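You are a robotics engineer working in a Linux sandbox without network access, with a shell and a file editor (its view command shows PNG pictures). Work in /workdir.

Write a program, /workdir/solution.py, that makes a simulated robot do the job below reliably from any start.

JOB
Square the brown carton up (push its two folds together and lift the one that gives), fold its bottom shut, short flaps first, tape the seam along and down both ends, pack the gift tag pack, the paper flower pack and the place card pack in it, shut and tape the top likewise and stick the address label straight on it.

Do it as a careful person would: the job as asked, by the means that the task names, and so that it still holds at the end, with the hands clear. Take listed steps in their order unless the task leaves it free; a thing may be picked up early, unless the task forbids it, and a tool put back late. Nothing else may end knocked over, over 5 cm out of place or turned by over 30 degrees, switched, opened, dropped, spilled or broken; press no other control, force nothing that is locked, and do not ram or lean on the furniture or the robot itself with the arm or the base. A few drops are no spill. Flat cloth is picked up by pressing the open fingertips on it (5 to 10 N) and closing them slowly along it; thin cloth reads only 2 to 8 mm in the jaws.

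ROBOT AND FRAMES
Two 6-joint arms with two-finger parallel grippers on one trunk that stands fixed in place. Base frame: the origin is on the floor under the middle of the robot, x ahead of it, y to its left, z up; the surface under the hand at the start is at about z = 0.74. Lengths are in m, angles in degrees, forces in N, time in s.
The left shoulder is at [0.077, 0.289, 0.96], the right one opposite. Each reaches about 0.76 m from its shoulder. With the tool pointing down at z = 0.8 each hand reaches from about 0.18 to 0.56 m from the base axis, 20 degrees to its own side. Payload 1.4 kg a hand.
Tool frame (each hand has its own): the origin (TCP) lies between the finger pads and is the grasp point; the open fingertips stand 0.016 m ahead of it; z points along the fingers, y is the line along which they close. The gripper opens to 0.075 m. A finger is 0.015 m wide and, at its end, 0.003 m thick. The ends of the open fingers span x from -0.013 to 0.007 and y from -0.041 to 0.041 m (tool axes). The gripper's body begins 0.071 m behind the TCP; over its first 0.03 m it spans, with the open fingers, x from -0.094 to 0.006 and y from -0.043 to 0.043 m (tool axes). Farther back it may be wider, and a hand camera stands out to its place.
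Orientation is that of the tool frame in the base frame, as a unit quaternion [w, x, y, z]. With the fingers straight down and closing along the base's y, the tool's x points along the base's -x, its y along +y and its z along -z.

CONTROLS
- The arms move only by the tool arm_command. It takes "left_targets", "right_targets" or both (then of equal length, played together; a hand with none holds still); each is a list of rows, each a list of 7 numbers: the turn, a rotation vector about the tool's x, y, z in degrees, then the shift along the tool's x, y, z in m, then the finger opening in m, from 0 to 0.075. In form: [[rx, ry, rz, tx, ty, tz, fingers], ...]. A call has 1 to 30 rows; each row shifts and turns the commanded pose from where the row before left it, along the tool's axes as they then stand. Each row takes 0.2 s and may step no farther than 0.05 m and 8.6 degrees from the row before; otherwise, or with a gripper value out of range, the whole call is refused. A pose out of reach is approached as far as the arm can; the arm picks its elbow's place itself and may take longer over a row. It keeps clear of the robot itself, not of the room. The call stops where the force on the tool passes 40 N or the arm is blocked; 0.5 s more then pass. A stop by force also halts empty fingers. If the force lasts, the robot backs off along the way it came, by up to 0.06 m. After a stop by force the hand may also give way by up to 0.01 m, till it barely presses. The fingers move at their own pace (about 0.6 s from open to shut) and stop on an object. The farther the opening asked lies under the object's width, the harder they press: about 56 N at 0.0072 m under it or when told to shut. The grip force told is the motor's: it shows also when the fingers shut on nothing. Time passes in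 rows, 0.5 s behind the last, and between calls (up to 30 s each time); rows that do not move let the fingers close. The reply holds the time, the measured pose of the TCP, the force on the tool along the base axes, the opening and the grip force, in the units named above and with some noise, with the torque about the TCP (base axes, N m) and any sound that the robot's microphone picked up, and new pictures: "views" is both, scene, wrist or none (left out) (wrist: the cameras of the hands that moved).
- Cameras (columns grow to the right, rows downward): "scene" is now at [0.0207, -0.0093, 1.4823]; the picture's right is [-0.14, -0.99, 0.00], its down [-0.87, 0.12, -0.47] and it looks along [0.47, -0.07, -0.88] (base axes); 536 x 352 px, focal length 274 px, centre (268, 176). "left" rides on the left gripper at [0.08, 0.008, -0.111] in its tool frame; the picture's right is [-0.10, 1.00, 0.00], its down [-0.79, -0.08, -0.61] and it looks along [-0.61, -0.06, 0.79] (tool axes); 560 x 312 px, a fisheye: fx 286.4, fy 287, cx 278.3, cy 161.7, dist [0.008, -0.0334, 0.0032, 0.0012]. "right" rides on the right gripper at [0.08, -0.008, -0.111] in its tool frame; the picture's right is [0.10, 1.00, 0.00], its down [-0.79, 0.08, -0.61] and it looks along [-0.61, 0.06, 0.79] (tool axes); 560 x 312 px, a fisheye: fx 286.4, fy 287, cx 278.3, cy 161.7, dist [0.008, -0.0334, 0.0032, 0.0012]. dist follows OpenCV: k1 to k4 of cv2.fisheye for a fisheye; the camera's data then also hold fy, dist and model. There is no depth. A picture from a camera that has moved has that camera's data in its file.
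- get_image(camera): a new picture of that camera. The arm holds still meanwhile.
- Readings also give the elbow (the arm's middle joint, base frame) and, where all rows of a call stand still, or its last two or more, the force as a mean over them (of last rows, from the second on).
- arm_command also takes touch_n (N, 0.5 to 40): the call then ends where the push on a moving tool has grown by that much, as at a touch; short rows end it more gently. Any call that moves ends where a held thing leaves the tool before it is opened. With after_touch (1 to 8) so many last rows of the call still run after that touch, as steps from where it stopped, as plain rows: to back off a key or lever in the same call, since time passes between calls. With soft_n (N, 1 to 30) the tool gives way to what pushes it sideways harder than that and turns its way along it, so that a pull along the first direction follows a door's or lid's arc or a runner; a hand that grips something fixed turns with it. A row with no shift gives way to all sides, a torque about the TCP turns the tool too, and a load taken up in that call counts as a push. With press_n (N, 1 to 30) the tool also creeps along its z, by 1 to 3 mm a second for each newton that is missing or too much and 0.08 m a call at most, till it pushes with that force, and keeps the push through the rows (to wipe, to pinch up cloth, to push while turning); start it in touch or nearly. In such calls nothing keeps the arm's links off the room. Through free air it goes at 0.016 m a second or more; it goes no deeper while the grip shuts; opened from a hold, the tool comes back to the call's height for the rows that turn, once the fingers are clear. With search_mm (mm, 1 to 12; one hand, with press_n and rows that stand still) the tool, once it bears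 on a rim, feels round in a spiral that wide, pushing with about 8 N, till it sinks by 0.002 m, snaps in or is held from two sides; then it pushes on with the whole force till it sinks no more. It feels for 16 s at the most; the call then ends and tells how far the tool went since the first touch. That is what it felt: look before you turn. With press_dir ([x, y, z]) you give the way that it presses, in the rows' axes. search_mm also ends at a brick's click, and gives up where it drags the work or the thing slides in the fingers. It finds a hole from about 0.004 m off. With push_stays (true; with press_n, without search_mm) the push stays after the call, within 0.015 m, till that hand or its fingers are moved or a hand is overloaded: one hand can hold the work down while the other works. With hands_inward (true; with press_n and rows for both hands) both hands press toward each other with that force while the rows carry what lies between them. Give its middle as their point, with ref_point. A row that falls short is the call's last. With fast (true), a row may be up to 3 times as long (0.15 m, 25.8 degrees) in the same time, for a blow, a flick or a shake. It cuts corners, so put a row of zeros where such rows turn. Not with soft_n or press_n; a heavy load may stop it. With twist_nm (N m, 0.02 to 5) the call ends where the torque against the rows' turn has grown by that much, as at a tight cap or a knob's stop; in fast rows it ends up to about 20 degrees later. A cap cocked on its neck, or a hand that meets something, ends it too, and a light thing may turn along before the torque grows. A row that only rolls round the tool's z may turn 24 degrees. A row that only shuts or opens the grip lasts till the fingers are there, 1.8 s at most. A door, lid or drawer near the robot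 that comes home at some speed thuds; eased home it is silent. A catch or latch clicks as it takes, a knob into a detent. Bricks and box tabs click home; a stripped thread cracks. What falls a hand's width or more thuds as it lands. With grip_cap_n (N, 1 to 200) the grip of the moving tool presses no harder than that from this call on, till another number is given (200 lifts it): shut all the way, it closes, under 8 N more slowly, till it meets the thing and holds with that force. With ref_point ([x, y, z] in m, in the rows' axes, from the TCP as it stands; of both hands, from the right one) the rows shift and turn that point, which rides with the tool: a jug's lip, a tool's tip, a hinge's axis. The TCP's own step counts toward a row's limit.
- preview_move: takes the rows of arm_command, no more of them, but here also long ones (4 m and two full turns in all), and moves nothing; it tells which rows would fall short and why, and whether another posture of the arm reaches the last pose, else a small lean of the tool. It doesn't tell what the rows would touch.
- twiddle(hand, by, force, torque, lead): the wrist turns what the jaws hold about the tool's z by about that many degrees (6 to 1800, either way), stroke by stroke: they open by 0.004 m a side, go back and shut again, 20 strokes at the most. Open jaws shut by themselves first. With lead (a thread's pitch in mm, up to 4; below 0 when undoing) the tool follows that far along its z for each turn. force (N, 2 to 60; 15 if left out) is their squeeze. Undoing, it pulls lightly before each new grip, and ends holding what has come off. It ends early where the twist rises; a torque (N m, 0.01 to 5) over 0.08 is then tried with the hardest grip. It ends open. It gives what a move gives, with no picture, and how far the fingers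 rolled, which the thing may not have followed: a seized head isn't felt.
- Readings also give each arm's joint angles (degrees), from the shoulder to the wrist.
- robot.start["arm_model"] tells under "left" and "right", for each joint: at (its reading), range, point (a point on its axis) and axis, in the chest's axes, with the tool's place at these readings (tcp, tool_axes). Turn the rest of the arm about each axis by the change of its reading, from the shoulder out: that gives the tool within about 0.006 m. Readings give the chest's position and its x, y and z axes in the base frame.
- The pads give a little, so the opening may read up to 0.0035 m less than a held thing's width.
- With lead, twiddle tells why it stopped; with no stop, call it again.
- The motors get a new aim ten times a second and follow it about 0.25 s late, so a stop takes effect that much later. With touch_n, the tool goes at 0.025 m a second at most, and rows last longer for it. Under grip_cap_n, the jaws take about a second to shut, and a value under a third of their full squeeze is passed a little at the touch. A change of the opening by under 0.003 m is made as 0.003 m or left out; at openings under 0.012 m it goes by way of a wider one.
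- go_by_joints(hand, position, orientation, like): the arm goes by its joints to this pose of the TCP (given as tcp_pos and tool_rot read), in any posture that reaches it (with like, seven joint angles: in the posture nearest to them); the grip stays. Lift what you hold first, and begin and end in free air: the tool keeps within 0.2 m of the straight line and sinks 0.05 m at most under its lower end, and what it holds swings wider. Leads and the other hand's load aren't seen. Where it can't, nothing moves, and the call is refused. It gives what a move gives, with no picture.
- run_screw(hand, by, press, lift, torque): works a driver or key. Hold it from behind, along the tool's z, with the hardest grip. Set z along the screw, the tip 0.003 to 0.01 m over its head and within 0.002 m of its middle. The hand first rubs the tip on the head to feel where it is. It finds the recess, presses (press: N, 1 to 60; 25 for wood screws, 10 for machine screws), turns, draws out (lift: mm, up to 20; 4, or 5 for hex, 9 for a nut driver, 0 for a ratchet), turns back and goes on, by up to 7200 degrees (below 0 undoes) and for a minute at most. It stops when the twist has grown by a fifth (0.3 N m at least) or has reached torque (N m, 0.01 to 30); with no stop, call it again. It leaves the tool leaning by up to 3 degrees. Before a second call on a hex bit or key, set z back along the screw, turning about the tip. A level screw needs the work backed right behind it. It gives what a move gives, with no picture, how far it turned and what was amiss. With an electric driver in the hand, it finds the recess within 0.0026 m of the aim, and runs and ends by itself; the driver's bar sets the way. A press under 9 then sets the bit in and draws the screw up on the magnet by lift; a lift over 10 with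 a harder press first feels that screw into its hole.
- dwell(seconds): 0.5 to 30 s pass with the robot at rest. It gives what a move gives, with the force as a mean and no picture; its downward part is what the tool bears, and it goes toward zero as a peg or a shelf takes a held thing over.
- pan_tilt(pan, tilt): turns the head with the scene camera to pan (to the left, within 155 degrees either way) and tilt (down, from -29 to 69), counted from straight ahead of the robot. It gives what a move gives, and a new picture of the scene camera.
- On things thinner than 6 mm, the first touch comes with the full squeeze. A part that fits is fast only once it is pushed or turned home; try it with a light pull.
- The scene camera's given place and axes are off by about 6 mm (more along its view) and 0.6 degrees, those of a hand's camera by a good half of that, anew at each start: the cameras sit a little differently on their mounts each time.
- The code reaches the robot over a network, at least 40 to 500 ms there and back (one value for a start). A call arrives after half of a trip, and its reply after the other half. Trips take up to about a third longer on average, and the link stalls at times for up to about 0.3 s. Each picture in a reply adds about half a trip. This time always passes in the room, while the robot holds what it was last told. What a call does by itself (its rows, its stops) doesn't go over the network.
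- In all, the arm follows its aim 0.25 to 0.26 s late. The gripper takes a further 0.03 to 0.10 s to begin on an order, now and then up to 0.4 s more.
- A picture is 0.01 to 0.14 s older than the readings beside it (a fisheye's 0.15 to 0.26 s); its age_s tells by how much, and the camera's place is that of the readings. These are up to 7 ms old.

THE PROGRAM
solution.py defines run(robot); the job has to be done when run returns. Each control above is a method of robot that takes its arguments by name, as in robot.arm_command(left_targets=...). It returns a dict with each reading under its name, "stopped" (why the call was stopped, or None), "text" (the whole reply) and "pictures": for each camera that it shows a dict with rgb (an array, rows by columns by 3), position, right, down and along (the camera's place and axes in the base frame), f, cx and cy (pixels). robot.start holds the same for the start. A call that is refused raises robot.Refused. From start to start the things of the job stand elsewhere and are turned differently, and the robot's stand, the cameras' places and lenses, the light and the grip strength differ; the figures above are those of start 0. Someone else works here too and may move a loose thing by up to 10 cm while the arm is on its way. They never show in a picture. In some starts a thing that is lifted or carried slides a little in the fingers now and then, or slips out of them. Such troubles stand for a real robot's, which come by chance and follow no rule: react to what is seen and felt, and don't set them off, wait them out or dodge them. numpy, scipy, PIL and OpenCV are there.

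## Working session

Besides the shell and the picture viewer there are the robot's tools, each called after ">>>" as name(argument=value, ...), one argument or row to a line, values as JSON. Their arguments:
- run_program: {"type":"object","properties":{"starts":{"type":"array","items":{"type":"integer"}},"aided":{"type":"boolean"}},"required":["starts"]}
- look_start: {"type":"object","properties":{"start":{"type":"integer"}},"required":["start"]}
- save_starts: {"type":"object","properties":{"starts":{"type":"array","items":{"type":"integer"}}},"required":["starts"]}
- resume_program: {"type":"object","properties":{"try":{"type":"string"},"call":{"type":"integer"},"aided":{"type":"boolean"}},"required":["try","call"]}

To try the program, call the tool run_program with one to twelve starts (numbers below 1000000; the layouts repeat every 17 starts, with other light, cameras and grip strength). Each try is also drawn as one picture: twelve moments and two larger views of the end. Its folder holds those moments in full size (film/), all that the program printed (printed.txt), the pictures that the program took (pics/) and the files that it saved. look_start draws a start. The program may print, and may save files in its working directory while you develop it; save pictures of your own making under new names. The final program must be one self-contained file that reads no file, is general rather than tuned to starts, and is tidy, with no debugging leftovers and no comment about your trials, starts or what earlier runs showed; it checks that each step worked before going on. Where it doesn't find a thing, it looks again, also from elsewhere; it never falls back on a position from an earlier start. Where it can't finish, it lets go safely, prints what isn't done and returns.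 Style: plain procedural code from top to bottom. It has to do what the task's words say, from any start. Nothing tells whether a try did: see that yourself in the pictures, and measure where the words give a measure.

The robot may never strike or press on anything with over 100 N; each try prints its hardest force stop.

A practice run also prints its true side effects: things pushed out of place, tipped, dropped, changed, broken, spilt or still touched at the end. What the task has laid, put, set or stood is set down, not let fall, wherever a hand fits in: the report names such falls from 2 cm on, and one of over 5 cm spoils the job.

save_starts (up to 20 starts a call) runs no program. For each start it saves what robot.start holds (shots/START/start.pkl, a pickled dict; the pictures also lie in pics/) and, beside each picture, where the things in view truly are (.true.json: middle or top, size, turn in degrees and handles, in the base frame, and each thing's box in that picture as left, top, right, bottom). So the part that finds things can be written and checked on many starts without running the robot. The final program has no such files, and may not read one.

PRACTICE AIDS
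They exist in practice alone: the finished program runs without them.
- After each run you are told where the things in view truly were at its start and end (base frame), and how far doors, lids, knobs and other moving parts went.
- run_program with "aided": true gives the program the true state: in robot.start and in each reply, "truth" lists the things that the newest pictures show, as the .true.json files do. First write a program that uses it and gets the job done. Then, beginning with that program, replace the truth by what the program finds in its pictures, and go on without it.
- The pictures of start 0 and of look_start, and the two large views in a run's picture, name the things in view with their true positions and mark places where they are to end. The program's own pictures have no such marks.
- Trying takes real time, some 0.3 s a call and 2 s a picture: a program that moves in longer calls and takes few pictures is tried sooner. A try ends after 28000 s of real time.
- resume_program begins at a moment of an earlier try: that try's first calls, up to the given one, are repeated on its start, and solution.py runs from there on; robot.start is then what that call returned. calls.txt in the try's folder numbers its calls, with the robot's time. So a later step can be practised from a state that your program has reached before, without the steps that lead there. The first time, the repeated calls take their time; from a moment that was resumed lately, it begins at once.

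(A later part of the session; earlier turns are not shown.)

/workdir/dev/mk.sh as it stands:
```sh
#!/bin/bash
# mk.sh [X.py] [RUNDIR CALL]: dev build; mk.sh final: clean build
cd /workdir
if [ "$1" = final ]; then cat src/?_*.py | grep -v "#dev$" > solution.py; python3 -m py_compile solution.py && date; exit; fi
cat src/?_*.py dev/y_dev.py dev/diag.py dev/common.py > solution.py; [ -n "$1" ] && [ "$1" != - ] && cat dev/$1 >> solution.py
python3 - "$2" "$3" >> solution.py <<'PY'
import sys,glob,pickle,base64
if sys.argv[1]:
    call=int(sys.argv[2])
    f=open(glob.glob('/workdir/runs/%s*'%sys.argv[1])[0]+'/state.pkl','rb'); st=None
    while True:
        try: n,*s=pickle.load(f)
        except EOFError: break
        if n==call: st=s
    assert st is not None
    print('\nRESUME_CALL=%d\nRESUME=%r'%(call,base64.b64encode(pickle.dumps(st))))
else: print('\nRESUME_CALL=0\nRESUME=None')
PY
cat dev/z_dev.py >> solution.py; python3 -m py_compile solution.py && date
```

```bash
cd /workdir && cat src/i_tape.py
```

```text
# ---------------------------------------------------------------- the tape gun

# A grip is the tool's place and axes in the gun's frame, and how far it slants across the handle.
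TAPING_GRIP = (HANDLE, frame(-Z, X), 0)
MOVING_GRIPS = [(vec(min(-0.215, lean / 1000 - 0.2), 0.033, 0.003 if slant else -0.005), rot(X, slant) @ rot(Y, -lean) @ rot(Z, flip) @ DOWN, slant)
                for slant in (0, -20, 20, -35, 35, -50)
                for lean, flip in ((0, 0), (10, 0), (20, 0), (30, 0), (38, 0), (15, 180), (0, 180), (-15, 180), (-30, 180), (-40, 180))]


def gun_goal(roller, axes, force=None, weight=4.0):
    """The right hand's goal that has the gun's roller at a place, pushing with that force."""
    at, R, _ = S['gun grip']
    return roller + axes @ at, axes @ R, [(f, (point - at) @ R) for f, point in ((force, NOTHING), (Z * weight, ROLL)) if np.any(f)]


def lying(v, up=0.0):
    return flat(v, GUN_HEIGHT + up), rot(Z, v[2])


def at_handle(grip, v, back=0.0):
    """The right hand's goal at the handle of the lying gun, or that far before it."""
    (at, R, slant), (roller, G) = grip, lying(v)
    return roller + G @ (at + rot(X, slant) @ Z * back), G @ R, []


def roller():
    """Where the gun's roller is, and the gun's axes."""
    (p, R), (at, G, _) = pose('right'), S['gun grip']
    return p - R @ G.T @ at, R @ G.T


def swing_gun(to, axes):
    start, first = roller()
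    v = rotvec(first.T @ axes)
    go(right=[gun_goal(start + (to - start) * t, first @ turn(v * t)) for t in np.linspace(0.1, 1, 10)], step=0.04)


def parking_place():
    """A place for the gun, clear of the flat carton, where the hand can take it in the grip for taping."""
    carton_room = [(flat(v, GUN_HEIGHT), rot(Z, v[2]), vec(0.122, 0.186, 0.1)) for v in (WHERE['flat carton'], squaring_place())]
    for y in np.arange(-0.585, -0.72, -0.01):
        heading = math.degrees(math.atan2(y + 0.3, 0.32)) + 78
        G = rot(Z, heading)
        place = vec(0.38, y, GUN_HEIGHT) - G @ HANDLE
        if all(outside(place + G @ ROLL, box) > 0.115 and outside(place, box) > 0.06 for box in carton_room):
            break
    return vec(*place[:2], heading)


def moving_grip(to):
    """The most upright grip in which the hand gets to the gun, and with it to that place."""
    return max(MOVING_GRIPS, key=lambda grip: min(3, ease('right', at_handle(grip, WHERE['gun'], 0.01), 0.055) + 3,
                                                  *(leeway(ik('right', *at_handle(grip, v, 0.04)[:2])) for v in (WHERE['gun'], to))))


def take_gun(to=None):
    """Takes the gun up in the grip for taping, or takes hold of it to move it to a place."""
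    for _ in range(4):
        grip = TAPING_GRIP if to is None else moving_grip(to)
        if leeway(ik('right', *at_handle(grip, WHERE['gun'])[:2])) < -6:
            raise Trouble('the tape gun is out of reach')
        if not reach_over('right', 'gun', at_handle(grip, WHERE['gun'], 0.13)):
            continue
        slants = grip[2] != 0
        go(right=[at_handle(grip, WHERE['gun'], back) for back in (0.05, 0)], step=0.025, grip=0.052 if slants else 0.06)
        fingers('right', 0.0, hold=4 if slants else 2, squeeze=8 if slants else 200)
        if 0.017 < gap('right') < (0.045 if slants else 0.027):
            S.setdefault('gun home', WHERE['gun'])
            S['gun grip'], S['held']['right'] = grip, 'gun'
            del ROOM['gun']
            if not slants:
                go(right=[gun_goal(*lying(WHERE['gun'], 0.04))], step=0.02)
            return
        fingers('right', 0.06)
        go(right=[at_handle(grip, WHERE['gun'], 0.1)])
    raise Trouble('the tape gun cannot be gripped')


def lay_gun(v):
    """Carries the gun to a place and lays it down. In a slanting grip it is only dragged there."""
    grip = S['gun grip']
    if grip[2]:
        go(right=[at_handle(grip, v)], step=0.015)
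    else:
        go(right=[gun_goal(*lying(v, 0.04))], step=0.035)
        go(right=[gun_goal(*lying(v, 0.008)), at_handle(grip, v)], step=0.014)
    let_go('right', 0.052 if grip[2] else 0.06)
    note('gun', v)
    go(right=[at_handle(grip, v, 0.09)])


def topple_gun(v):
    """Pushes the gun that stands on its roll over onto its flat side."""
    def goal(R, out, up=0.0):
        return tip(flat(v, TABLE + 0.092 + up) - way * (0.025 + finger_stands_out(R, way, 0.02) + out), R)
    way = -rot(Z, v[2]) @ Y
    R = max((aimed(azimuth, tilt, roll) for tilt in (20, 40, 55) for azimuth in range(-120, 31, 30) for roll in (0, 90, -90)),
            key=lambda R: min(12, ease('right', goal(R, 0.02), 0.0), leeway(ik('right', *goal(R, -0.055)[:2]))))
    travel(grip=0.0, right=goal(R, 0.02, 0.05))
    go(right=[goal(R, 0.02), goal(R, -0.055), goal(R, -0.045, 0.07)], step=0.014)


def find_fallen_gun():
    for _ in range(4):
        travel(**AWAY)
        pic = turn_head(-40, 56)
        turn_head(*HEAD)
        (v, sure), name = max(((sight(model_of(name), pic, (0.52, -0.55, 0), 0.3, every_turn(name)), name) for name in ('gun', 'standing gun')),
                              key=lambda found: found[0][1])
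        if not sure:
            return find_again('gun')
        ROOM.pop('standing gun', None)
        note(name, v)
        if name == 'gun':
            return
        topple_gun(v)
    raise Trouble('the tape gun does not lie flat')


def move_gun(to):
    if 'gun' not in ROOM:
        find_fallen_gun()
    for _ in range(4):
        if np.linalg.norm(WHERE['gun'][:2] - to[:2]) < 0.025 and abs(wrap(WHERE['gun'][2] - to[2])) < 10:
            return
        take_gun(to)
        lay_gun(to)
        find_again('gun', ['right'])
    raise Trouble('the tape gun does not get to its place')


def park_gun():
    S['parking'] = parking_place()
    move_gun(S['parking'])


def put_gun_back():
    move_gun(S.get('gun home', WHERE['gun']))


# ---------------------------------------------------------------- taping

def holding_seam(up, down=0.0):
    """The left hand's goal with a fingertip on each long flap, near the seam's left end."""
    rim, W = carton()
    return tip(rim + W @ Y * 0.07 + Z * up, W @ rot(X, -48) @ rot(Z, -90) @ DOWN, -Z * down)


def backing(out=0.0, up=0.0, force=0.0):
    """The left hand's goal with its fingertips on the left end wall."""
    rim, W = carton()
    return tip(rim + W @ vec(0, 0.117 + out, up - 0.03), W @ rot(Y, -12) @ rot(X, -40) @ DOWN, -W @ Y * force)


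def lay_strip():
    """Holds the long flaps shut and tapes the seam from beyond its middle to the right end and down that wall."""
    def roll(*stages, step=0.01, **other):
        go(right=[gun_goal(rim + W @ (drift + (0, y, z)), axes, W @ vec(0, *force)) for y, z, force in stages], step=step, **other)
        trace((roller()[0] - rim) @ W - drift * Z)  #dev
        return (roller()[0] - rim) @ W - drift * Z

    def steer(*stages, **options):
        drift[0] -= roll(*stages, **options)[0]
    approach(lambda h: holding_seam(0.08), grip=0.052, hands=['left'])
    go(left=[holding_seam(*w) for w in ((0.04, 2), (0.02, 8), (0.003, 13))], step=0.012)
    rim, W = carton()
    axes, drift = frame(-W @ X, W @ vec(0, 0.105, -1)), np.zeros(3)
    top, end = 0.0155, -0.126
    take_gun()
    swing_gun(rim + W @ vec(0, -0.22, 0.055), axes)
    steer((-0.02, 0.05, (0, 0)), step=0.03)
    foresee_flaps(LONG, 90)
    for _ in range(3):
        z = roll((0, top - 0.016, (0, 0)))[2]
        drift[2] += z - top
        if z > top - 0.01:
            break
    steer((0, top, (0, -7)), (0.03, top, (0, -7)))
    steer((-0.04, top, (-1.5, -7)))
    steer((-0.1, top, (-1.5, -7)))
    go(left=[holding_seam(0.012), holding_seam(0.035), backing(0.02, 0.055), backing(0.014)], grip=0.0, step=0.025)
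    roll((-0.112, top, (0, -6)), (-0.124, top - 0.006, (0, -2.5)), (-0.132, -0.008, (0, -0.5)), left=[backing()])
    for z, down in ((-0.016, 0), (-0.058, 1), (-0.008, -1)):
        roll((end, z, (7.5, -down)), left=[backing(force=7)], step=0.008)
    S['strips'][0] += 1
    roll((end - 0.012, -0.008, (0, 0)), (-0.23, 0.055, (0, 0)), left=[backing(0.004), backing(0.03, 0.06)], step=0.025)
    swing_gun(*lying(S['parking'], 0.045))
    lay_gun(S['parking'])


def tape_shows(pics, points, across):
    """Whether the pictures show tape at these points of the carton: they are warmer in colour than the card to their sides."""
    rim, W = carton()
    more = []
    for pic in pics:
        pixels = project(pic, rim + (points[:, None] + np.outer((-0.046, -0.038, -0.006, 0.006, 0.038, 0.046), X)) @ W.T)
        warm, free = sample(pic['warm'], pixels), sample(pic['free'], pixels).min(1) > 0.99
        facing = (pic['at'] - rim - points @ W.T) @ W @ across > 0.06
        more.append(np.where(free & facing, warm[:, 2:4].mean(1) - np.median(warm[:, [0, 1, 4, 5]], axis=1), -1))
    print('tape', np.sort(np.max(more, 0) * 100).round().astype(int)[[0, 1, -1]], end=' ')  #dev
    return np.mean(np.max(more, 0) > 0.1) > 0.9


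def half_is_taped():
    """Tape has to show on the top and on the end wall. Where the light hides it, three strips and flaps that stay shut will do."""
    pics = watch()
    if S['strips'][0] >= 3:
        return WHERE['carton'][LONG].min() > 75
    rim, W = carton()
    top, wall = np.outer(np.linspace(0.01, -0.105, 12), Y) + Z * 0.003, np.outer(np.linspace(-0.008, -0.04, 5), Z) - Y * 0.114
    if not (tape_shows(pics, top, Z) and tape_shows(pics, wall, -Y)):
        pics.append(look_along('right', rim + W @ wall[2], W @ vec(0, 0.9, -0.4)))
    return tape_shows(pics, top, Z) and tape_shows(pics, wall, -Y)


def tape_right_half():
    move_gun(S['parking'])
    while not (S['strips'][0] and half_is_taped()):
        if S['strips'][0] > 3:
            raise Trouble('the tape does not stick')
        straighten()
        lay_strip()


# ---------------------------------------------------------------- turning the carton

def aimed(azimuth, tilt, roll=0):
    """The tool's axes when it leans from straight down toward a heading; unrolled, its camera is underneath."""
    return rot(Z, azimuth) @ rot(Y, -tilt) @ rot(Z, roll) @ DOWN


def finger_stands_out(R, way, depth):
    """How far the shut fingers reach from their tips in a level direction, within that height above the tips."""
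    ends = np.array([(x, y, 0) for x in (-0.009, 0.006) for y in (-0.003, 0.003)])
    roots = np.array([(x, y, -0.087) for x in (-0.095, 0.006) for y in (-0.026, 0.026)])
    points = np.vstack([ends + (roots - ends) * t for t in np.linspace(0, 1, 30)]) @ R.T
    return (points[points[:, 2] <= depth] @ way).max()


def push_round(contact, normal, wanted):
    """Turns the carton to the wanted heading with two fingertips on opposite walls, and brings it to the working spot."""
    def goal(h, t, out=0.0, up=0.0):
        (rim, _), s = carton(), SIDE[h]
        W = rot(Z, WHERE['carton'][2] + wrap(wanted - WHERE['carton'][2], 360) * t)
        outward = W @ normal * s
        R = aimed(-62, 48) if h == 'left' else aimed(65, 40)
        at = rim + flat(S['spot'] - rim) * t + W @ contact * s + Z * (up - 0.02)
        return tip(at + outward * (finger_stands_out(R, -outward, 0.022) + out), R)
    approach(goal, 0, 0.016, 0.05)
    for t in (0.33, 0.67, 1):
        v = WHERE['carton']
        foresee(S['stance'], np.r_[v[:2] + (S['spot'][:2] - v[:2]) * t, v[2] + wrap(wanted - v[2]) * t, v[3:]])
    both(goal, [(0, 0.016), (0,)], step=0.015)
    both(goal, [(t,) for t in np.linspace(0.1, 1, 10)], step=0.018)
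    both(goal, [(1, 0.018), (1, 0.022, 0.065)], step=0.02)
    watch(turns=(-16, -8, 0, 8, 16))


def rename_ends():
    """Counts the carton's ends the other way round."""
    v = WHERE['carton'].copy()
    v[2] = wrap(v[2] + 180)
    v[4:] = v[4:].reshape(-1, 2)[:, ::-1].ravel()
    note_carton(v)
    S['strips'].reverse()


def straighten(within=7):
    """Turns the carton till its seam runs from left to right."""
    for _ in range(4):
        heading = WHERE['carton'][2]
        if abs(heading) < within:
            return
        if abs(heading) > 40:
            push_round(vec(math.copysign(0.052, heading), 0.114, 0), Y, 0)
        else:
            push_round(vec(-0.079, math.copysign(0.082, heading), 0) * math.copysign(1, heading), -X * math.copysign(1, heading), 0)
    raise Trouble('the carton does not turn')


def half_turn():
    """Turns the taped half of the seam to the left."""
    S['spot'] = working_spot()
    for _ in range(6):
        if not S['strips'][0]:
            return straighten()
        if WHERE['carton'][2] < -85:
            rename_ends()
        else:
            push_round(vec(-0.079, 0.082, 0), -X, -102)
    raise Trouble('the carton does not turn')


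def tip_over():
    """Clasps the carton's end walls near the robot and lifts it, so that it swings over and lies with its open end to the robot."""
    def goal(h, angle, x, z, out=0.0, force=0.0):
        v, s = WHERE['carton'], SIDE[h]
        W = rot(Z, v[2] * (1 - angle / 90))
        R = rot(Y, angle - 55) @ rot(X, -58) @ rot(Z, 20) if h == 'left' else rot(Y, 0.55 * angle - 70) @ rot(X, 42) @ rot(Z, -45)
        return tip(flat(v) + (lies - flat(v)) * angle / 90 + W @ vec(x, s * (0.117 + out), z), R @ DOWN, force * (0.1 * Z - s * W @ Y))
    if S['stance'] != 'on its flaps':
        return
    straighten()
    lies = vec(0.425, S['spot'][1], 0)
    approach(goal, 0, -0.055, 0.87, 0.035)
    for stance in ('upright', 'lying'):
        foresee(stance, np.r_[lies[:2], np.zeros(6)])
    both(goal, [(0, -0.055, 0.838, 0.012)], step=0.02)
    both(goal, [(0, -0.055, 0.838, 0, 1), (0, -0.055, 0.838, 0, 10)], step=0.008)
    both(goal, [(*w, 0, 10) for w in ((15, -0.045, 0.87), (30, -0.03, 0.894), (45, -0.02, 0.909), (65, -0.01, 0.915), (90, 0, 0.908))], step=0.012)
    both(goal, [(90, -0.008, 0.885, 0, 10), (90, -0.023, 0.871, 0, 10)], step=0.008)
    both(goal, [(90, -0.023, 0.874), (90, -0.023, 0.874, 0.02), (60, -0.03, 0.92, 0.04)], step=0.015)
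    watch()
    if S['stance'] == 'on its flaps':
        raise Trouble('the carton does not tip over')
```

```bash
cd /workdir && cat src/j_pack.py src/k_run.py; cat dev/y_dev.py dev/diag.py dev/common.py dev/z_dev.py
```

```text
# ---------------------------------------------------------------- packing

FLOOR = 0.008
# Per pack: its place across the carton, its turn, how far the hand leans away from the wall, and the height that it lies on.
# All of them stay near the middle, where the short flaps pass over them.
BERTHS = {'gift tag pack': (0.036, 90, 16, FLOOR), 'paper flower pack': (-0.025, 90, -6, FLOOR), 'place card pack': (-0.022, 0, 0, FLOOR + 0.034)}


def pack_goal(name, v, up=0.0):
    """The right hand's goal at a pack; v is where the pack lies, turned as the hand is."""
    return flat(v, TABLE + PACKS[name][1][2] - 0.003 + up), rot(Z, v[2]) @ DOWN, []


def best_grip(name, v):
    """How well the right hand takes a pack at a place, and with which turn against it."""
    return max((ease('right', pack_goal(name, v + (0, 0, half), 0.012), 0.07, [name]), half) for half in (0, 180))


def slide(name):
    """Slides a pack under the left fingertips to where the right hand can take it."""
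    def goal(v, up, force=NOTHING):
        return tip(flat(v, TABLE + PACKS[name][1][2] + up), R, force)

    def worth(to):
        corners = np.vstack([placed(SHAPES[name], start + (to - start) * t)[0][1] for t in np.linspace(0.2, 1, 9)])
        room = min(outside(corners, box).min() for other in ROOM if other != name for box in ROOM[other])
        return min(12, best_grip(name, to)[0]) + 400 * min(0, room - 0.012) - 15 * np.linalg.norm(to - start)
    start = WHERE[name]
    to = max((vec(x, y, start[2]) for x in np.arange(max(0.26, S['table edge'] + 0.035), 0.47, 0.02) for y in np.arange(-0.08, 0.15, 0.02)), key=worth)
    R = max((rot(X, -aside) @ rot(Y, -lean) @ rot(Z, heading) @ DOWN for aside in (0, 18, 35) for lean in (0, 12, 24) for heading in range(-180, 180, 30)),
            key=lambda R: min(15, *(ease('left', tip(flat(v, 0.78), R), 0.02, [name]) for v in (start, to))) - 10 * R[0, 2] + 15 * R[1, 2])
    travel(right=AWAY['right'])
    if reach_over('left', name, goal(start, 0.075)):
        drag = 3 * unit(flat(to - WHERE[name]) + 1e-6 * X) - 11 * Z
        go(left=[goal(WHERE[name], 0.012)], grip=0.02, step=0.02)
        go(left=[goal(WHERE[name], 0), goal(WHERE[name], 0, -5 * Z), goal(WHERE[name], 0, -11 * Z)], step=0.007)
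        go(left=[goal(WHERE[name] + (to - WHERE[name]) * 0.05, 0, drag), goal(to, 0, drag)], step=0.016)
        go(left=[goal(to, 0.003, flat(drag) / 2), goal(to, 0.05)], step=0.02)
        note(name, to)
    travel(left=AWAY['left'])


def holds_pack():
    return 0.04 < gap('right') < 0.064


def take_pack(name, half):
    """Tells whether the right hand has taken the pack up."""
    def goal(up):
        return pack_goal(name, WHERE[name] + (0, 0, half), up)
    if not reach_over('right', name, goal(0.08)):
        return False
    go(right=[goal(0.035), goal(0.008), goal(0)], grip=0.072, step=0.02)
    fingers('right', 0.0, hold=4, squeeze=8)
    if not holds_pack():
        fingers('right', 0.075)
    go(right=[goal(0.05)], step=0.02)
    if holds_pack():
        S['held']['right'] = name
        del ROOM[name]
    return holds_pack()


def set_back(name):
    """Sets the pack in the right hand down where it was taken from."""
    v = WHERE[name] + (0, 0, best_grip(name, WHERE[name])[1])
    travel(right=pack_goal(name, v, 0.05))
    go(right=[pack_goal(name, v, 0.01), pack_goal(name, v)], step=0.014)
    let_go('right', 0.072)
    note(name, WHERE[name])
    go(right=[pack_goal(name, v, 0.08)])


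def in_berth(name, up, part=1.0, lean=1.0):
    """The right hand's goal at a pack's place in the carton, or with a part of its way from the middle and of its lean."""
    (rim, W), (x, heading, angle, level) = carton(), BERTHS[name]
    z = TABLE + level + (PACKS[name][1][2] - 0.003) * cos(angle * lean) + 0.028 * sin(abs(angle * lean)) + up
    return flat(rim + W @ X * x * (part if heading else 1), z), W @ rot(Y, -angle * lean) @ rot(Z, -heading) @ DOWN, []


def over_carton(name):
    (rim, W), (x, heading, _, _) = carton(), BERTHS[name]
    return flat(rim + W @ X * (0 if heading else x), TABLE + 0.173 + PACKS[name][1][2]), W @ rot(Y, -15) @ rot(Z, -heading) @ DOWN, []


def put_in(name):
    """Sets the pack in the right hand down in the carton."""
    level = BERTHS[name][3]
    travel(right=over_carton(name))
    go(right=[in_berth(name, 0.075 - level, 0.3, 0.7), in_berth(name, 0.012)], step=0.025)
    go(right=[in_berth(name, 0)], step=0.008)
    print('set %.0f' % (1000 * (pose('right')[0] - in_berth(name, 0)[0])[2]), end=' ')  #dev
    if not holds_pack():
        raise Trouble('the %s has left the fingers' % name)
    del WHERE[name]
    let_go('right', 0.066)
    p, R, _ = in_berth(name, 0)
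    go(right=[(p - 0.031 * R[:, 2], R, []), in_berth(name, 0.08 - level, 0.3, 0.7), over_carton(name)], step=0.025)


def in_carton(v):
    return outside(flat(v, 0.79), ROOM['carton'][0]) < 0


def find_slipped(name):
    """Looks for a pack that has left the fingers: in the carton, where it may stay, and then on the table."""
    v, sure = sight(model_of(name, BERTHS[name][3]), look_from('right', over_carton(name)), WHERE['carton'][:3], 0.08, every_turn(name))
    if not (sure and in_carton(v)):
        find_again(name)
        v = WHERE[name]
    if in_carton(v):
        del WHERE[name]
        ROOM.pop(name, None)


def pack(name):
    if name in WHERE and name not in ROOM:
        find_slipped(name)
    for _ in range(8):
        if name not in WHERE:
            return
        well, half = best_grip(name, WHERE[name])
        if well < 2:
            slide(name)
        elif take_pack(name, half):
            put_in(name)
            packed(name)  #dev
    raise Trouble('the %s cannot be taken' % name)


# ---------------------------------------------------------------- the label

def pinching(heading, slope):
    """The left hand's axes when it holds the label by one end, and that points toward a heading."""
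    return rot(Z, heading) @ rot(Y, slope) @ rot(Z, S['skew']) @ frame(X, Y)


def at_feeder(back, up=0.0):
    v = WHERE['feeder']
    return tip(flat(v, 0.815 + up) - rot(Z, v[2]) @ X * (0.068 + back), pinching(v[2], 30))


def white_share(pics, middle, axes, half):
    """How much of a level patch the pictures show white."""
    points = middle + (np.stack(np.meshgrid(*[np.linspace(-1, 1, 9)] * 2, [0]), -1).reshape(-1, 3) * (*half, 0)) @ axes.T
    return max(np.mean(sample(colour_map(pic, 'white'), project(pic, points)) > 0) for pic in pics)


def take_label():
    for _ in range(4):
        for S['skew'] in (0, -10, -20, -30):
            if leeway(ik('left', *at_feeder(0)[:2])) > 12:
                break
        views = viewpoints('left', flat(WHERE['feeder'], 0.81), 0.2, 0.28, 40)
        view = views[np.linalg.norm(views - ik('left', *at_feeder(0.05, 0.03)[:2]), axis=1).argmin()]
        if reach_over('left', 'feeder', (*fk('left', view), [])):
            travel(grip=0.03, left=at_feeder(0.052, 0.03))
            go(left=[at_feeder(0)], step=0.015)
            fingers('left', 0.0)
            S['held']['left'] = 'label'
            go(left=[at_feeder(0.02, 0.01), at_feeder(0.05, 0.04)], step=0.01)
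            go(left=[at_feeder(0.06, 0.09)], step=0.02)
            return
    raise Trouble('the label cannot be taken')


def label_back():
    travel(left=at_feeder(0.03, 0.05))
    go(left=[at_feeder(0, 0.02), at_feeder(0, 0.003)], step=0.01)
    let_go('left', 0.02)
    go(left=[at_feeder(0.052, 0.03)], step=0.015)


def label_shows():
    pics = watch()
    rim, W = carton()
    print('label %.2f' % white_share(pics, rim + W @ vec(-0.031, 0, 0.003), W, (0.022, 0.04)), end=' ')  #dev
    return white_share(pics, rim + W @ vec(-0.031, 0, 0.003), W, (0.022, 0.04)) > 0.4


def stick_label():
    """Lays the label on the near half of the top, its free end first, and presses it on."""
    def holder(y, up):
        rim, W = carton()
        return tip(rim + W @ vec(-0.031, y, 0.004 + up), pinching(WHERE['carton'][2] - 90, 20))

    def presser(y, up, down=0.0):
        rim, W = carton()
        return tip(rim + W @ vec(-0.031, y, 0.004 + up), W @ rot(X, 8) @ rot(Z, -90) @ DOWN, -Z * down)

    def dabs(*places):
        go(right=[goal for y in places for goal in (presser(y, 0.008), presser(y, 0, 1), presser(y, 0, 6), presser(y, 0.008))], step=0.012)
    if not S['held']['left'] and not label_shows():
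        take_label()
    approach(lambda h: presser(-0.1, 0.05), grip=0.036, hands=['right'])
    laying = S['held']['left']
    if laying:
        travel(left=holder(0.03, 0.075))
        feeder = rot(Z, WHERE['feeder'][2])
        if white_share([look('scene')], flat(WHERE['feeder'], 0.815) - feeder @ X * 0.022, feeder, (0.025, 0.02)) > 0.4:
            let_go('left', 0.03)
            raise Trouble('the label has stayed on the feeder')
        go(left=[holder(0.03, 0.032), holder(0.0335, 0.016), holder(0.035, 0.006)], step=0.008)
    go(right=[presser(-0.04, 0.025)], step=0.02)
    S['held']['left'] = None
    dabs(-0.04, -0.02)
    go(right=[presser(0, 0.008), presser(0, 0, 1), presser(0, 0, 6)], step=0.012)
    if laying:
        fingers('left', 0.012)
        go(left=[holder(0.065, 0.006), holder(0.1, 0.03), holder(0.17, 0.06)], step=0.01)
    go(right=[presser(0, 0.008)], step=0.012)
    dabs(0.02, 0.04)
    go(right=[presser(0.02, 0.06)], step=0.02)
    if not label_shows():
        raise Trouble('the label does not show on the carton')


# ---------------------------------------------------------------- the job

TAPING = [('taping one half of the %s', tape_right_half), ('turning the carton round for the %s', half_turn),
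          ('taping the other half of the %s', tape_right_half)]
JOB = [('finding the things', calibrate),
       ('finding the packs', find_packs),
       ('laying the tape gun ready', park_gun),
       ('easing the creases', ease_creases),
       ('squaring the carton', square),
       ('standing it bottom up', stand_up),
       ('folding the bottom shut', fold_shut),
       *((words % 'bottom', step) for words, step in TAPING),
       ('tipping the carton over', tip_over),
       ('standing it on its bottom', stand_up),
       ('spreading the top flaps', open_up),
       *(('packing the ' + name, pack, name) for name in PACKS),
       ('looking the packed carton over', watch),
       ('folding the top shut', fold_shut),
       *((words % 'top', step) for words, step in TAPING),
       ('sticking the label on', stick_label),
       ('putting the tape gun back', put_gun_back)]


def clear_hands():
    """After a trouble: draws the hands back from whatever they are near, and sets down what the right one still holds."""
    aim_as_told()
    play({'right': S['told']['right'][None]}, hold=7)
    if gap('right') < 0.015:
        if S['held']['right'] == 'gun':
            ROOM['standing gun'] = [(flat(pose('right')[0], TABLE) + X * 0.1, np.eye(3), vec(0.2, 0.2, 0.09))]
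        S['held']['right'] = None
    for h in HANDS:
        if not S['held'][h]:
            fingers(h, max(S['grip'][h], 0.015))
        p, R = pose(h)
        if S['held'][h] != 'gun' and room_gap(h, joints(h)) < 0.03:
            go(**{h: [(p - R[:, 2] * 0.04 + Z * 0.04, R, [])]}, step=0.015)
    if S['held']['right'] == 'gun':
        at, axes = roller()
        if axes[2, 2] < 0.7:
            go(right=[gun_goal(at + vec(0, -0.01, 0.06), axes), gun_goal(vec(at[0], min(at[1], S['parking'][1] + 0.04), at[2] + 0.06), axes)], step=0.02)
            swing_gun(*lying(S['parking'], 0.045))
        lay_gun(S['parking'])
    elif S['held']['right']:
        set_back(S['held']['right'])


def insist(words, step, *arguments):
    """Does a step. After a trouble it finds out how things stand and takes the step up again. Tells whether it worked."""
    for S['attempt'] in range(4):
        try:
            if S['attempt']:
                clear_hands()
                if 'carton' in WHERE:
                    watch(turns=(-30, -15, 0, 15, 30), enough=0.7)
            step(*arguments)
            done(words)  #dev
            return True
        except Trouble as trouble:
            print('Trouble in %s: %s' % (words, trouble))
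            troubled()  #dev
    return False


def withdraw():
    clear_hands()
    if S['held']['left']:
        label_back()
    travel(grip=0.075, **AWAY)


def run(robot):
    begin(robot)
    steps = list(JOB)
    while steps and insist(*steps[0]):
        steps.pop(0)
    WHERE.pop('carton', None)
    insist('taking the hands away', withdraw)
    print('Not done: ' + '; '.join(step[0] for step in steps) + '.' if steps else 'The job is done.')



def heard(reply):
    return [w.strip() for line in reply['text'].split('\n') if line.startswith('heard:') for w in line[6:].split(',')]


VERBOSE = LOUD = False


def cmp_carton(tag):
    T = TRUTH; c = T['brown carton']; v = WHERE['carton']
    a = [t['now'] if 'back' not in n else 180 - t['now'] for n, t in T.items() if n.endswith('wall')]
    fl = ' '.join(sorted(['%s%s%.0f' % (n.split()[2][0], n.split()[3][0].upper(), t['now']) for n, t in T.items() if 'flap' in n], key=lambda s: s[1] + s[0]))
    if S['stance'] == 'lying':
        m = flat(c['centre']) + rot(Z, c['yaw']) @ X * 0.076 * cos(a[0]) * (len(v) > 8)
    else:
        m = flat(c['centre']) + rot(Z, c['yaw']) @ vec(0.076 * cos(a[0]), 0.077 if c['centre'][2] > 0.83 else -0.077, 0)
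    print(tag, ((v[:2] - m[:2]) * 1000).round().astype(int), '%.0f sh%.0f' % (wrap(v[2] - c['yaw'] - 90, 180), a[0] - 90), (v[:3] * (100, 100, 1)).round().astype(int), *([v[4:].round().astype(int), fl] if VERBOSE else []))


def cmp_thing(name):
    v = WHERE[name]
    if name == 'gun':
        t = TRUTH['blue tape gun']; m = flat(t['centre']) + rot(Z, t['yaw']) @ vec(0.141, -0.05, 0); d = wrap(v[2] - t['yaw'])
    elif name == 'flat carton':
        t = TRUTH['brown carton']; m = flat(t['centre']) - rot(Z, t['yaw'] + 90) @ Y * 0.075; d = wrap(v[2] - t['yaw'] - 90)
    elif name == 'feeder':
        t = TRUTH['address label']; m = flat(t['centre']) + rot(Z, t['yaw'] + 90) @ X * 0.033; d = wrap(v[2] - t['yaw'] - 90)
    else:
        t = TRUTH[name]; m = vec(*t['centre']); d = wrap(v[2] - t['yaw'], 180)
    print('#%d %s err %s %.1f' % (S['robot'].n, name[:6], ((v[:2] - m[:2]) * 1000).round().astype(int), d), np.round(S['seen'][1:], 2), v.round(3))


_watch, _reach_over, _has_moved, _ffc = watch, reach_over, has_moved, find_flat_carton


def watch(*a, **k):
    import sys
    try:
        return _watch(*a, **k)
    finally:
        if 'brown carton' in TRUTH and (LOUD or S['seen'][1] > 4 or S['seen'][2] < 0.42): cmp_carton('#%d %s %s' % (S['robot'].n, sys._getframe(1).f_code.co_name, S['seen'][1:]))


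def reach_over(h, name, hover):
    r = _reach_over(h, name, hover)
    if TRUTH and (LOUD or not r): cmp_thing(name)
    return r


def find_flat_carton():
    _ffc()
    if TRUTH and LOUD: cmp_thing('flat carton')


def has_moved(*a):
    r = _has_moved(*a)
    if r or S['seen'][1] < 0.3: print('has_moved', r, S['seen'])
    return r


def resync():
    S['told'] = {h: joints(h) for h in HANDS}
    S['aim'] = {h: (*pose(h), []) for h in HANDS}


def packs_now():
    rim, W = carton()
    print('#%d' % S['robot'].n, [(n[:2], ((vec(*t['centre']) - flat(rim, TABLE)) @ W * 1000).round().astype(int).tolist(), t['yaw'], t['tilt']) for n, t in TRUTH.items() if 'pack' in n], S['sounds'])
    S['sounds'].clear()


def trace(at):
    if LOUD: print(*(at * 1000).round().astype(int), ''.join(w[0] for w in S['sounds']), end='|')


def done(words):
    odd = sorted({w for w in S['sounds'] if w not in ('rip', 'snap', 'nothing')})
    S['sounds'].clear()
    print('#%d t%.0f %s %s' % (S['robot'].n, S['reply']['t'], words[:14], odd or ''), end=' ')
    if 'carton' in WHERE and 'brown carton' in TRUTH: cmp_carton('')
    else: print()
    if 'label' in words and TRUTH: label_now('')


def troubled():
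    import sys, traceback
    print('   at #%d t%.0f' % (S['robot'].n, S['reply']['t']), [(f.name, f.lineno) for f in traceback.extract_tb(sys.exc_info()[2]) if f.name not in ('insist', 'go', 'play', 'call', 'both')][:4])


def packed(name):
    v, sure = sight(model_of(name, BERTHS[name][3]), look('right'), WHERE['carton'][:3], 0.08, every_turn(name))
    rim, W = carton()
    print('seen', ((flat(v) - flat(rim)) @ W * 1000).round()[:2], round(v[2]), S['seen'][1:], end=' ')
    if name in TRUTH:
        t = TRUTH[name]; print(((vec(*t['centre']) - flat(rim, TABLE)) @ W * 1000).round().astype(int).tolist(), t['yaw'], t['tilt'], end=' ')


def label_now(tag):
    t = TRUTH['address label']; rim, W = carton()
    print('#%d' % S['robot'].n, tag, ((vec(*t['centre']) - rim) @ W * 1000).round(), t['yaw'], t['tilt'], t['foot_top_z'], 'carton', TRUTH['brown carton']['yaw'], S['sounds'])
    S['sounds'].clear()


import pickle as _pk, base64 as _b64
np.set_printoptions(precision=4, suppress=True, linewidth=200)
TRUTH = {}


class Proxy:
    """Dev only: counts and logs calls, keeps the program's state before each of them."""

    def __init__(self, robot):
        self.r = robot
        self.start = robot.start
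        self.n = RESUME_CALL
        TRUTH.update({t['name']: t for t in robot.start.get('truth', [])})

    def keep(self):
        st = {k: v for k, v in S.items() if k not in ('robot', 'reply')}
        with open('state.pkl', 'ab') as f:
            _pk.dump((self.n, st, ROOM, TRUTH, WHERE), f)

    def __getattr__(self, name):
        f = getattr(self.r, name)
        if name == 'Refused':
            return f

        def call(**kw):
            self.keep()
            r = f(**kw)
            self.n += 1
            TRUTH.update({t['name']: t for t in r.get('truth', [])})
            import sys
            fr = sys._getframe(1); tags = []
            while fr:
                tags.append('%s:%d' % (fr.f_code.co_name, fr.f_lineno)); fr = fr.f_back
            with open('log.pkl', 'ab') as g:
                _pk.dump(dict(n=self.n, name=name, kw=kw, tags=tags, aim=dict(S.get('aim', {})), errors=dict(S.get('errors', {})), reply={k: v for k, v in r.items() if k != 'pictures'},
                              pics={c: {a: b for a, b in p.items() if a != 'rgb'} for c, p in r.get('pictures', {}).items()}), g)
            odd = [l for l in r['text'].split('\n') if not l.startswith(('t:', 'left_', 'right_', 'chest', 'head', 'left joints', 'right joints', 'pictures', 'stops so far', 'heard'))]
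            if odd and name == 'arm_command' and not r['stopped']:
                print('  #%d' % self.n, [t for t in tags[:6] if t.split(':')[0] not in ('call', 'play', 'go', 'travel')][:2], ' | '.join(odd)[:150])
            return r
        return call


_begin, _run = begin, run


def begin(robot):
    _begin(robot)
    if RESUME:
        st, room, tr, wh = _pk.loads(_b64.b64decode(RESUME))
        S.update(st); ROOM.update(room); WHERE.update(wh); TRUTH.update({**tr, **TRUTH})


def run(robot):
    p = Proxy(robot)
    try:
        _run(p)
    except Exception as e:
        import traceback
        print('EXC', repr(e)[:130], [(f.name, f.lineno) for f in traceback.extract_tb(e.__traceback__)][1:6])
    p.keep()
```

```bash
cd /workdir && dev/mk.sh - && cat /tmp/g1.py | head -50; cat dev/off.py | head -70; ls shots | head -30; ls runs | tail -12
```

```text
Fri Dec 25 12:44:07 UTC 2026
exec(open('/workdir/dev/off.py').read())
land=[(0.491,-0.621,60),(0.566,-0.504,86),(0.517,-0.626,112),(0.595,-0.658,91),(0.504,-0.693,84),(0.524,-0.649,101),(0.52,-0.695,96),(0.51,-0.69,120),(0.45,-0.55,130),(0.58,-0.6,70),(0.4,-0.6,100)]
h=math.degrees(math.atan2(-0.585+0.3,0.32))+78; park=np.r_[(vec(0.38,-0.585,0)-rot(Z,h)@HANDLE)[:2],h]
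print(park)
for g in land:
    v=np.r_[(flat(g)+rot(Z,g[2])@vec(0.141,-0.05,0))[:2],g[2]]
    out=[]
    for flip,lean,x in [(0,0,-0.2),(0,20,-0.2),(0,38,-0.2),(180,15,-0.19),(180,0,-0.19),(180,-15,-0.2),(180,-30,-0.22),(180,-40,-0.24)]:
        row=[]
        for aside in (0,-20,-35):
            R=rot(X,aside)@rot(Y,-lean)@rot(Z,flip)@DOWN; at=vec(x,0.033,-0.005)
            row.append('%d/%d'%tuple(np.clip([leeway(ik('right',o+G@at,G@R)) for o,G in (lying(v,0.02),lying(park,0.02))],-9,9)))
        out.append(' '.join(row))
    print(g,'|'.join(out))
import json, glob, pickle, os, time
for _f in sorted(glob.glob('/workdir/src/?_*.py')): exec(compile(open(_f).read(),_f,'exec'))
from PIL import Image
np.set_printoptions(precision=4, suppress=True, linewidth=200)
def reset():
    S.clear(); ROOM.clear(); WHERE.clear()
    S.update(errors=dict.fromkeys(HANDS,AS_READ), held=dict.fromkeys(HANDS), guesses=[], colours={}, mount={c: np.zeros(6) for c in ('scene',)+HANDS}, grip=dict.fromkeys(HANDS,0.075), sounds=[])
reset()
def rd(n): return glob.glob('/workdir/runs/%s*'%n)[0]
def readlog(n):
    f=open(rd(n)+'/log.pkl','rb'); L=[]
    while True:
        try: L.append(pickle.load(f))
        except EOFError: break
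    for a,b in zip(L,L[1:]): b['reply']={**{k:v for k,v in a['reply'].items() if k!='truth'},**b['reply']}
    files={}
    for g in sorted(glob.glob(rd(n)+'/pics/*.png')):
        b=os.path.basename(g)
        if not b.startswith('000_'): files.setdefault(b[:-4].split('_')[1],[]).append(g)
    for c in files:
        E=[e for e in L if c in e['pics']]
        for e,g in zip(E[::-1],files[c][::-1]): e['pics'][c]['file']=g
    return L
def picof(e,c=None):
    c=c or list(e['pics'])[0]
    p=dict(e['pics'][c]); p['rgb']=np.asarray(Image.open(p['file']).convert('RGB'))
    return develop(c,dict(e['reply'],pictures={c:p}))
def truth(e): return {t['name']:t for t in e['reply'].get('truth',[])}
def stateat(n,call):
    f=open(rd(n)+'/state.pkl','rb')
    while True:
        k,st,room,tr,*wh=pickle.load(f)
        if k==call:
            S.update(st); ROOM.clear(); ROOM.update(room)
            if wh: WHERE.clear(); WHERE.update(wh[0])
            return tr
def save(im,n='a'): Image.fromarray(np.ascontiguousarray(im)).save('/workdir/pics/%s.png'%n)
def overlay(pic,parts,sc=1,edges=None,col=(0,255,0)):
    im=cv2.resize(pic['rgb'],None,fx=sc,fy=sc,interpolation=cv2.INTER_CUBIC).copy()
    t=np.linspace(0,1,9)[:,None]
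    for _,c in parts:
        for a,b in rim_edges(pic,c):
            px=(np.clip(project(pic,c[a]*t+c[b]*(1-t)),-2000,2000)+0.5)*sc-0.5
            cv2.polylines(im,[np.round(px*8).astype(np.int32)],False,col,1,cv2.LINE_AA,3)
    if edges is not None:
        for p in edges[2]: cv2.circle(im,tuple(np.round((p+0.5)*sc-0.5).astype(int).tolist()),1,(255,0,255),-1)
    return im
def tile(ims,cols):
    h=max(i.shape[0] for i in ims); w=max(i.shape[1] for i in ims)
    M=np.zeros((h*((len(ims)+cols-1)//cols),w*cols,3),np.uint8)
    for k,i in enumerate(ims): M[k//cols*h:k//cols*h+i.shape[0],k%cols*w:k%cols*w+i.shape[1]]=i if i.ndim==3 else i[...,None]
    return M
if os.path.exists('/workdir/pics/a.png'): os.remove('/workdir/pics/a.png')
if os.path.exists('/workdir/dev/lay.pkl'): LAY=pickle.load(open('/workdir/dev/lay.pkl','rb'))
def heard(reply):
    return [w.strip() for line in reply['text'].split('\n') if line.startswith('heard:') for w in line[6:].split(',')]
0
1
10
11
12
13
14
15
16
2
3
4
5
6
7
8
9
076_start0
076_start10
076_start15
076_start9
077_start0
077_start35
077_start36
077_start38
077_start39
077_start40
077_start41
077_start42
```

```bash
cd /workdir && cat > /tmp/g2.py <<'E'
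exec(open('/workdir/dev/off.py').read())
print(type(LAY), (list(LAY.items())[0] if isinstance(LAY,dict) else LAY[0]))
E
python3 /tmp/g2.py | cut -c1-1500; ls shots/0 shots/0/pics; cat dev/dry.py | head -80
```

```text
<class 'list'> {'brown carton': {'name': 'brown carton', 'centre': [0.417, -0.15, 0.742], 'size': [0.22, 0.091, 0.004], 'yaw': -90.0, 'tilt': 0, 'foot_top_z': [0.74, 0.743]}, 'gift tag pack': {'name': 'gift tag pack', 'centre': [0.37, 0.026, 0.752], 'size': [0.092, 0.056, 0.024], 'yaw': 28.0, 'tilt': 0, 'foot_top_z': [0.74, 0.764]}, 'brown carton inside': {'name': 'brown carton inside', 'top': [0.377, -0.15, 0.818], 'size': [0.208, 0.138], 'yaw': -90.0}, 'paper flower pack': {'name': 'paper flower pack', 'centre': [0.328, 0.137, 0.757], 'size': [0.08, 0.056, 0.034], 'yaw': -158.0, 'tilt': 0, 'foot_top_z': [0.74, 0.774]}, 'place card pack': {'name': 'place card pack', 'centre': [0.443, 0.137, 0.755], 'size': [0.096, 0.054, 0.03], 'yaw': -147.0, 'tilt': 0, 'foot_top_z': [0.74, 0.77]}, 'address label': {'name': 'address label', 'centre': [0.544, 0.1, 0.815], 'size': [0.064, 0.1, 0.0], 'yaw': -90.0, 'tilt': 0, 'foot_top_z': [0.814, 0.816]}, 'brown carton front bottom flap': {'name': 'brown carton front bottom flap', 'centre': [0.333, -0.15, 0.742], 'handles': [[0.303, -0.114, 0.742]], 'moves': 'turns', 'axis': [0.0, 1.0, 0.0], 'pivot': [0.371, -0.15, 0.742], 'now': 0.0, 'shut_open': [90.0, 0.0]}, 'brown carton left bottom flap': {'name': 'brown carton left bottom flap', 'centre': [0.337, -0.115, 0.748], 'handles': [[0.307, -0.139, 0.749]], 'moves': 'turns', 'axis': [0.0, -1.0, 0.03], 'pivot': [0.375, -0.115, 0.748], 'now': 0.0, 'shut_open': [90.0, 0.0]}, 'brown carton back bottom
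shots/0:
pics
start.pkl

shots/0/pics:
000_left.json
000_left.png
000_left.true.json
000_right.json
000_right.png
000_right.true.json
000_scene.json
000_scene.png
000_scene.true.json
# dry run: mock robot, no vision. usage: exec this, then dry(k, fn)
exec(open('/workdir/dev/off.py').read())
import sys
class Mock:
    def __init__(s,k):
        s.start=pickle.load(open('/workdir/shots/%d/start.pkl'%k,'rb')); s.t=0; s.n=0
        s.P={h:fk(h,joints(h,s.start),AS_READ) for h in HANDS}; s.g=dict.fromkeys(HANDS,0.075)
    def rep(s):
        r={'stopped':None,'text':'','t':s.t}; s.n+=1
        for h in HANDS:
            x,y,z,w=Rotation.from_matrix(s.P[h][1]).as_quat()
            r.update({h+'_tcp_pos':s.P[h][0],h+'_tool_rot':[w,x,y,z],h+'_finger_gap':max(s.g[h],MOCKGAP.get(h,0.002)),h+'_ft_force':[0,0,0],h+'_gripper_force':50})
        return r
    def arm_command(s,**kw):
        for h in HANDS:
            rows=kw.get(h+'_targets',[])
            assert len(rows)<=30
            for r in rows:
                r=np.array(r); assert np.linalg.norm(r[:3])<=8.6 and np.linalg.norm(r[3:6])<=0.05 and 0<=r[6]<=0.075,r
                p,R=s.P[h]; s.P[h]=(p+R@r[3:6],R@turn(r[:3])); s.g[h]=r[6]
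            if rows: n=len(rows)
        s.t+=0.2*n+0.8
        return s.rep()
    def dwell(s,seconds): s.t+=seconds+0.3; return s.rep()
    def get_image(s,camera): s.t+=0.45; return s.rep()
MOCKGAP={}; STAT={}
def who():
    fr=sys._getframe(2)
    while fr.f_code.co_name in ('go','both','travel','approach','<dictcomp>','<listcomp>','<genexpr>','play','fingers','order_for','_play','_order','within_reach'): fr=fr.f_back
    return fr.f_code.co_name
def stat(key,v):
    d=STAT.setdefault(key,{}); 
    if K not in d or v[0]<d[K][0]: d[K]=v
_order0,_play0=order_for,play
def order_for(h,p,R,loads):
    return _order0(h,p,R,loads)
_reach0=within_reach
def within_reach(h,p,R,pivot,low=JOINT_LOW,high=JOINT_HIGH):
    q=_reach0(h,p,R,pivot,low,high); m=np.minimum(q-low,high-q); j=m.argmin(); P,Q=fk(h,q); e=np.linalg.norm(P+Q@pivot-p-R@pivot)*1000
    stat((who(),h,'lee'),(-round(float(np.linalg.norm(rotvec(R.T@Q)))),'J%d%s%s'%(j+1,'-' if q[j]-low[j]<high[j]-q[j] else '+','!%d'%e if e>2 else '')))
    return q
def play(ways,grips=None,hold=0,**o):
    w=who()
    for h,way in ways.items():
        m,r=balls(h,way,(grips or {}).get(h)); m,r=m[:,3:],r[3:]
        for name in ROOM:
            if 'carton' not in name and not (name in DRYBUT.get(w,())): d=np.min([outside(m,b)-r for b in ROOM[name]],0).min(0); stat((w,h,'room'),(round(1000*float(d.min())),name[:4]+str(d.argmin()+3)))
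        d=(outside(m,ROBOT_PLATE)-r).min(0); stat((w,h,'room'),(round(1000*float(d.min())),'plate%d'%(d.argmin()+3)))
    n=len(way); stat((w,'both','arms'),(round(1000*float(arm_gap({h:ways.get(h,np.tile(S['told'][h],(n,1))) for h in HANDS}).min())),''))
    return _play0(ways,grips,hold,**o)
DRYBUT={}
def look(c): call('get_image',camera=c)
def locate(*a): return True
def has_moved(*a): look('scene'); return False
def watch(*a,**k):
    travel(grip=0.075, **{h: lookout(h) for h in HANDS}); [look(c) for c in 'abc']
GUNS={10:(0.52,-0.64,5),11:(0.54,-0.56,0),14:(0.49,-0.58,10),15:(0.36,-0.41,0),16:(0.48,-0.55,25)}
def dry(k,fn):
    global K
    K=k; reset(); T=LAY[k]; begin(Mock(k))
    c=T['brown carton']; note('flat carton',np.r_[(flat(c['centre'])-rot(Z,c['yaw']+90)@Y*0.075)[:2],c['yaw']+90])
    g=T.get('blue tape gun'); g=(*g['centre'][:2],g['yaw']) if g else GUNS[k]
    note('gun',np.r_[(flat(g)+rot(Z,g[2])@vec(0.141,-0.05,0))[:2],g[2]])
    t=T['address label']; note('feeder',np.r_[(flat(t['centre'])+rot(Z,t['yaw']+90)@X*0.033)[:2],t['yaw']+90])
    for n in PACKS: note(n,np.r_[T[n]['centre'][:2],wrap(T[n]['yaw'],180)])
    far, edge = max(0.58, WHERE['flat carton'][0] + 0.21), WHERE['feeder'][1] - 0.08
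    ROOM['beyond'] = [(vec(far + 0.14, edge - 0.3, 0.835), rot(Y, 23), vec(0.09, 0.3, 0.19)),
                      (vec(WHERE['feeder'][0] + 0.35, 0.3, TABLE), np.eye(3), vec(0.2, 0.3, 0.09)),
                      (vec(0.4, min(-0.77, WHERE['gun'][1] - 0.3) - 0.1, 1), np.eye(3), vec(1, 0.1, 1))]
    S['told']={h:ik(h,*AWAY[h][:2]) for h in HANDS}; S['aim']=dict(AWAY); S['robot'].P={h:AWAY[h][:2] for h in HANDS}
    try: fn()
    except Trouble as e:
        import traceback; print(k,'TROUBLE',e,[(f.name,f.lineno) for f in traceback.extract_tb(e.__traceback__)][1:4])
    return round(S['robot'].t)
def summary(lee=-3,room=15,arms=15):
    for key,d in STAT.items():
        bad={k:v for k,v in d.items() if v[0]<{'lee':lee,'room':room,'arms':arms}[key[2]]}
        if bad: print(*key,' '.join('%d:%d%s'%(k,*v) for k,v in bad.items()))
```

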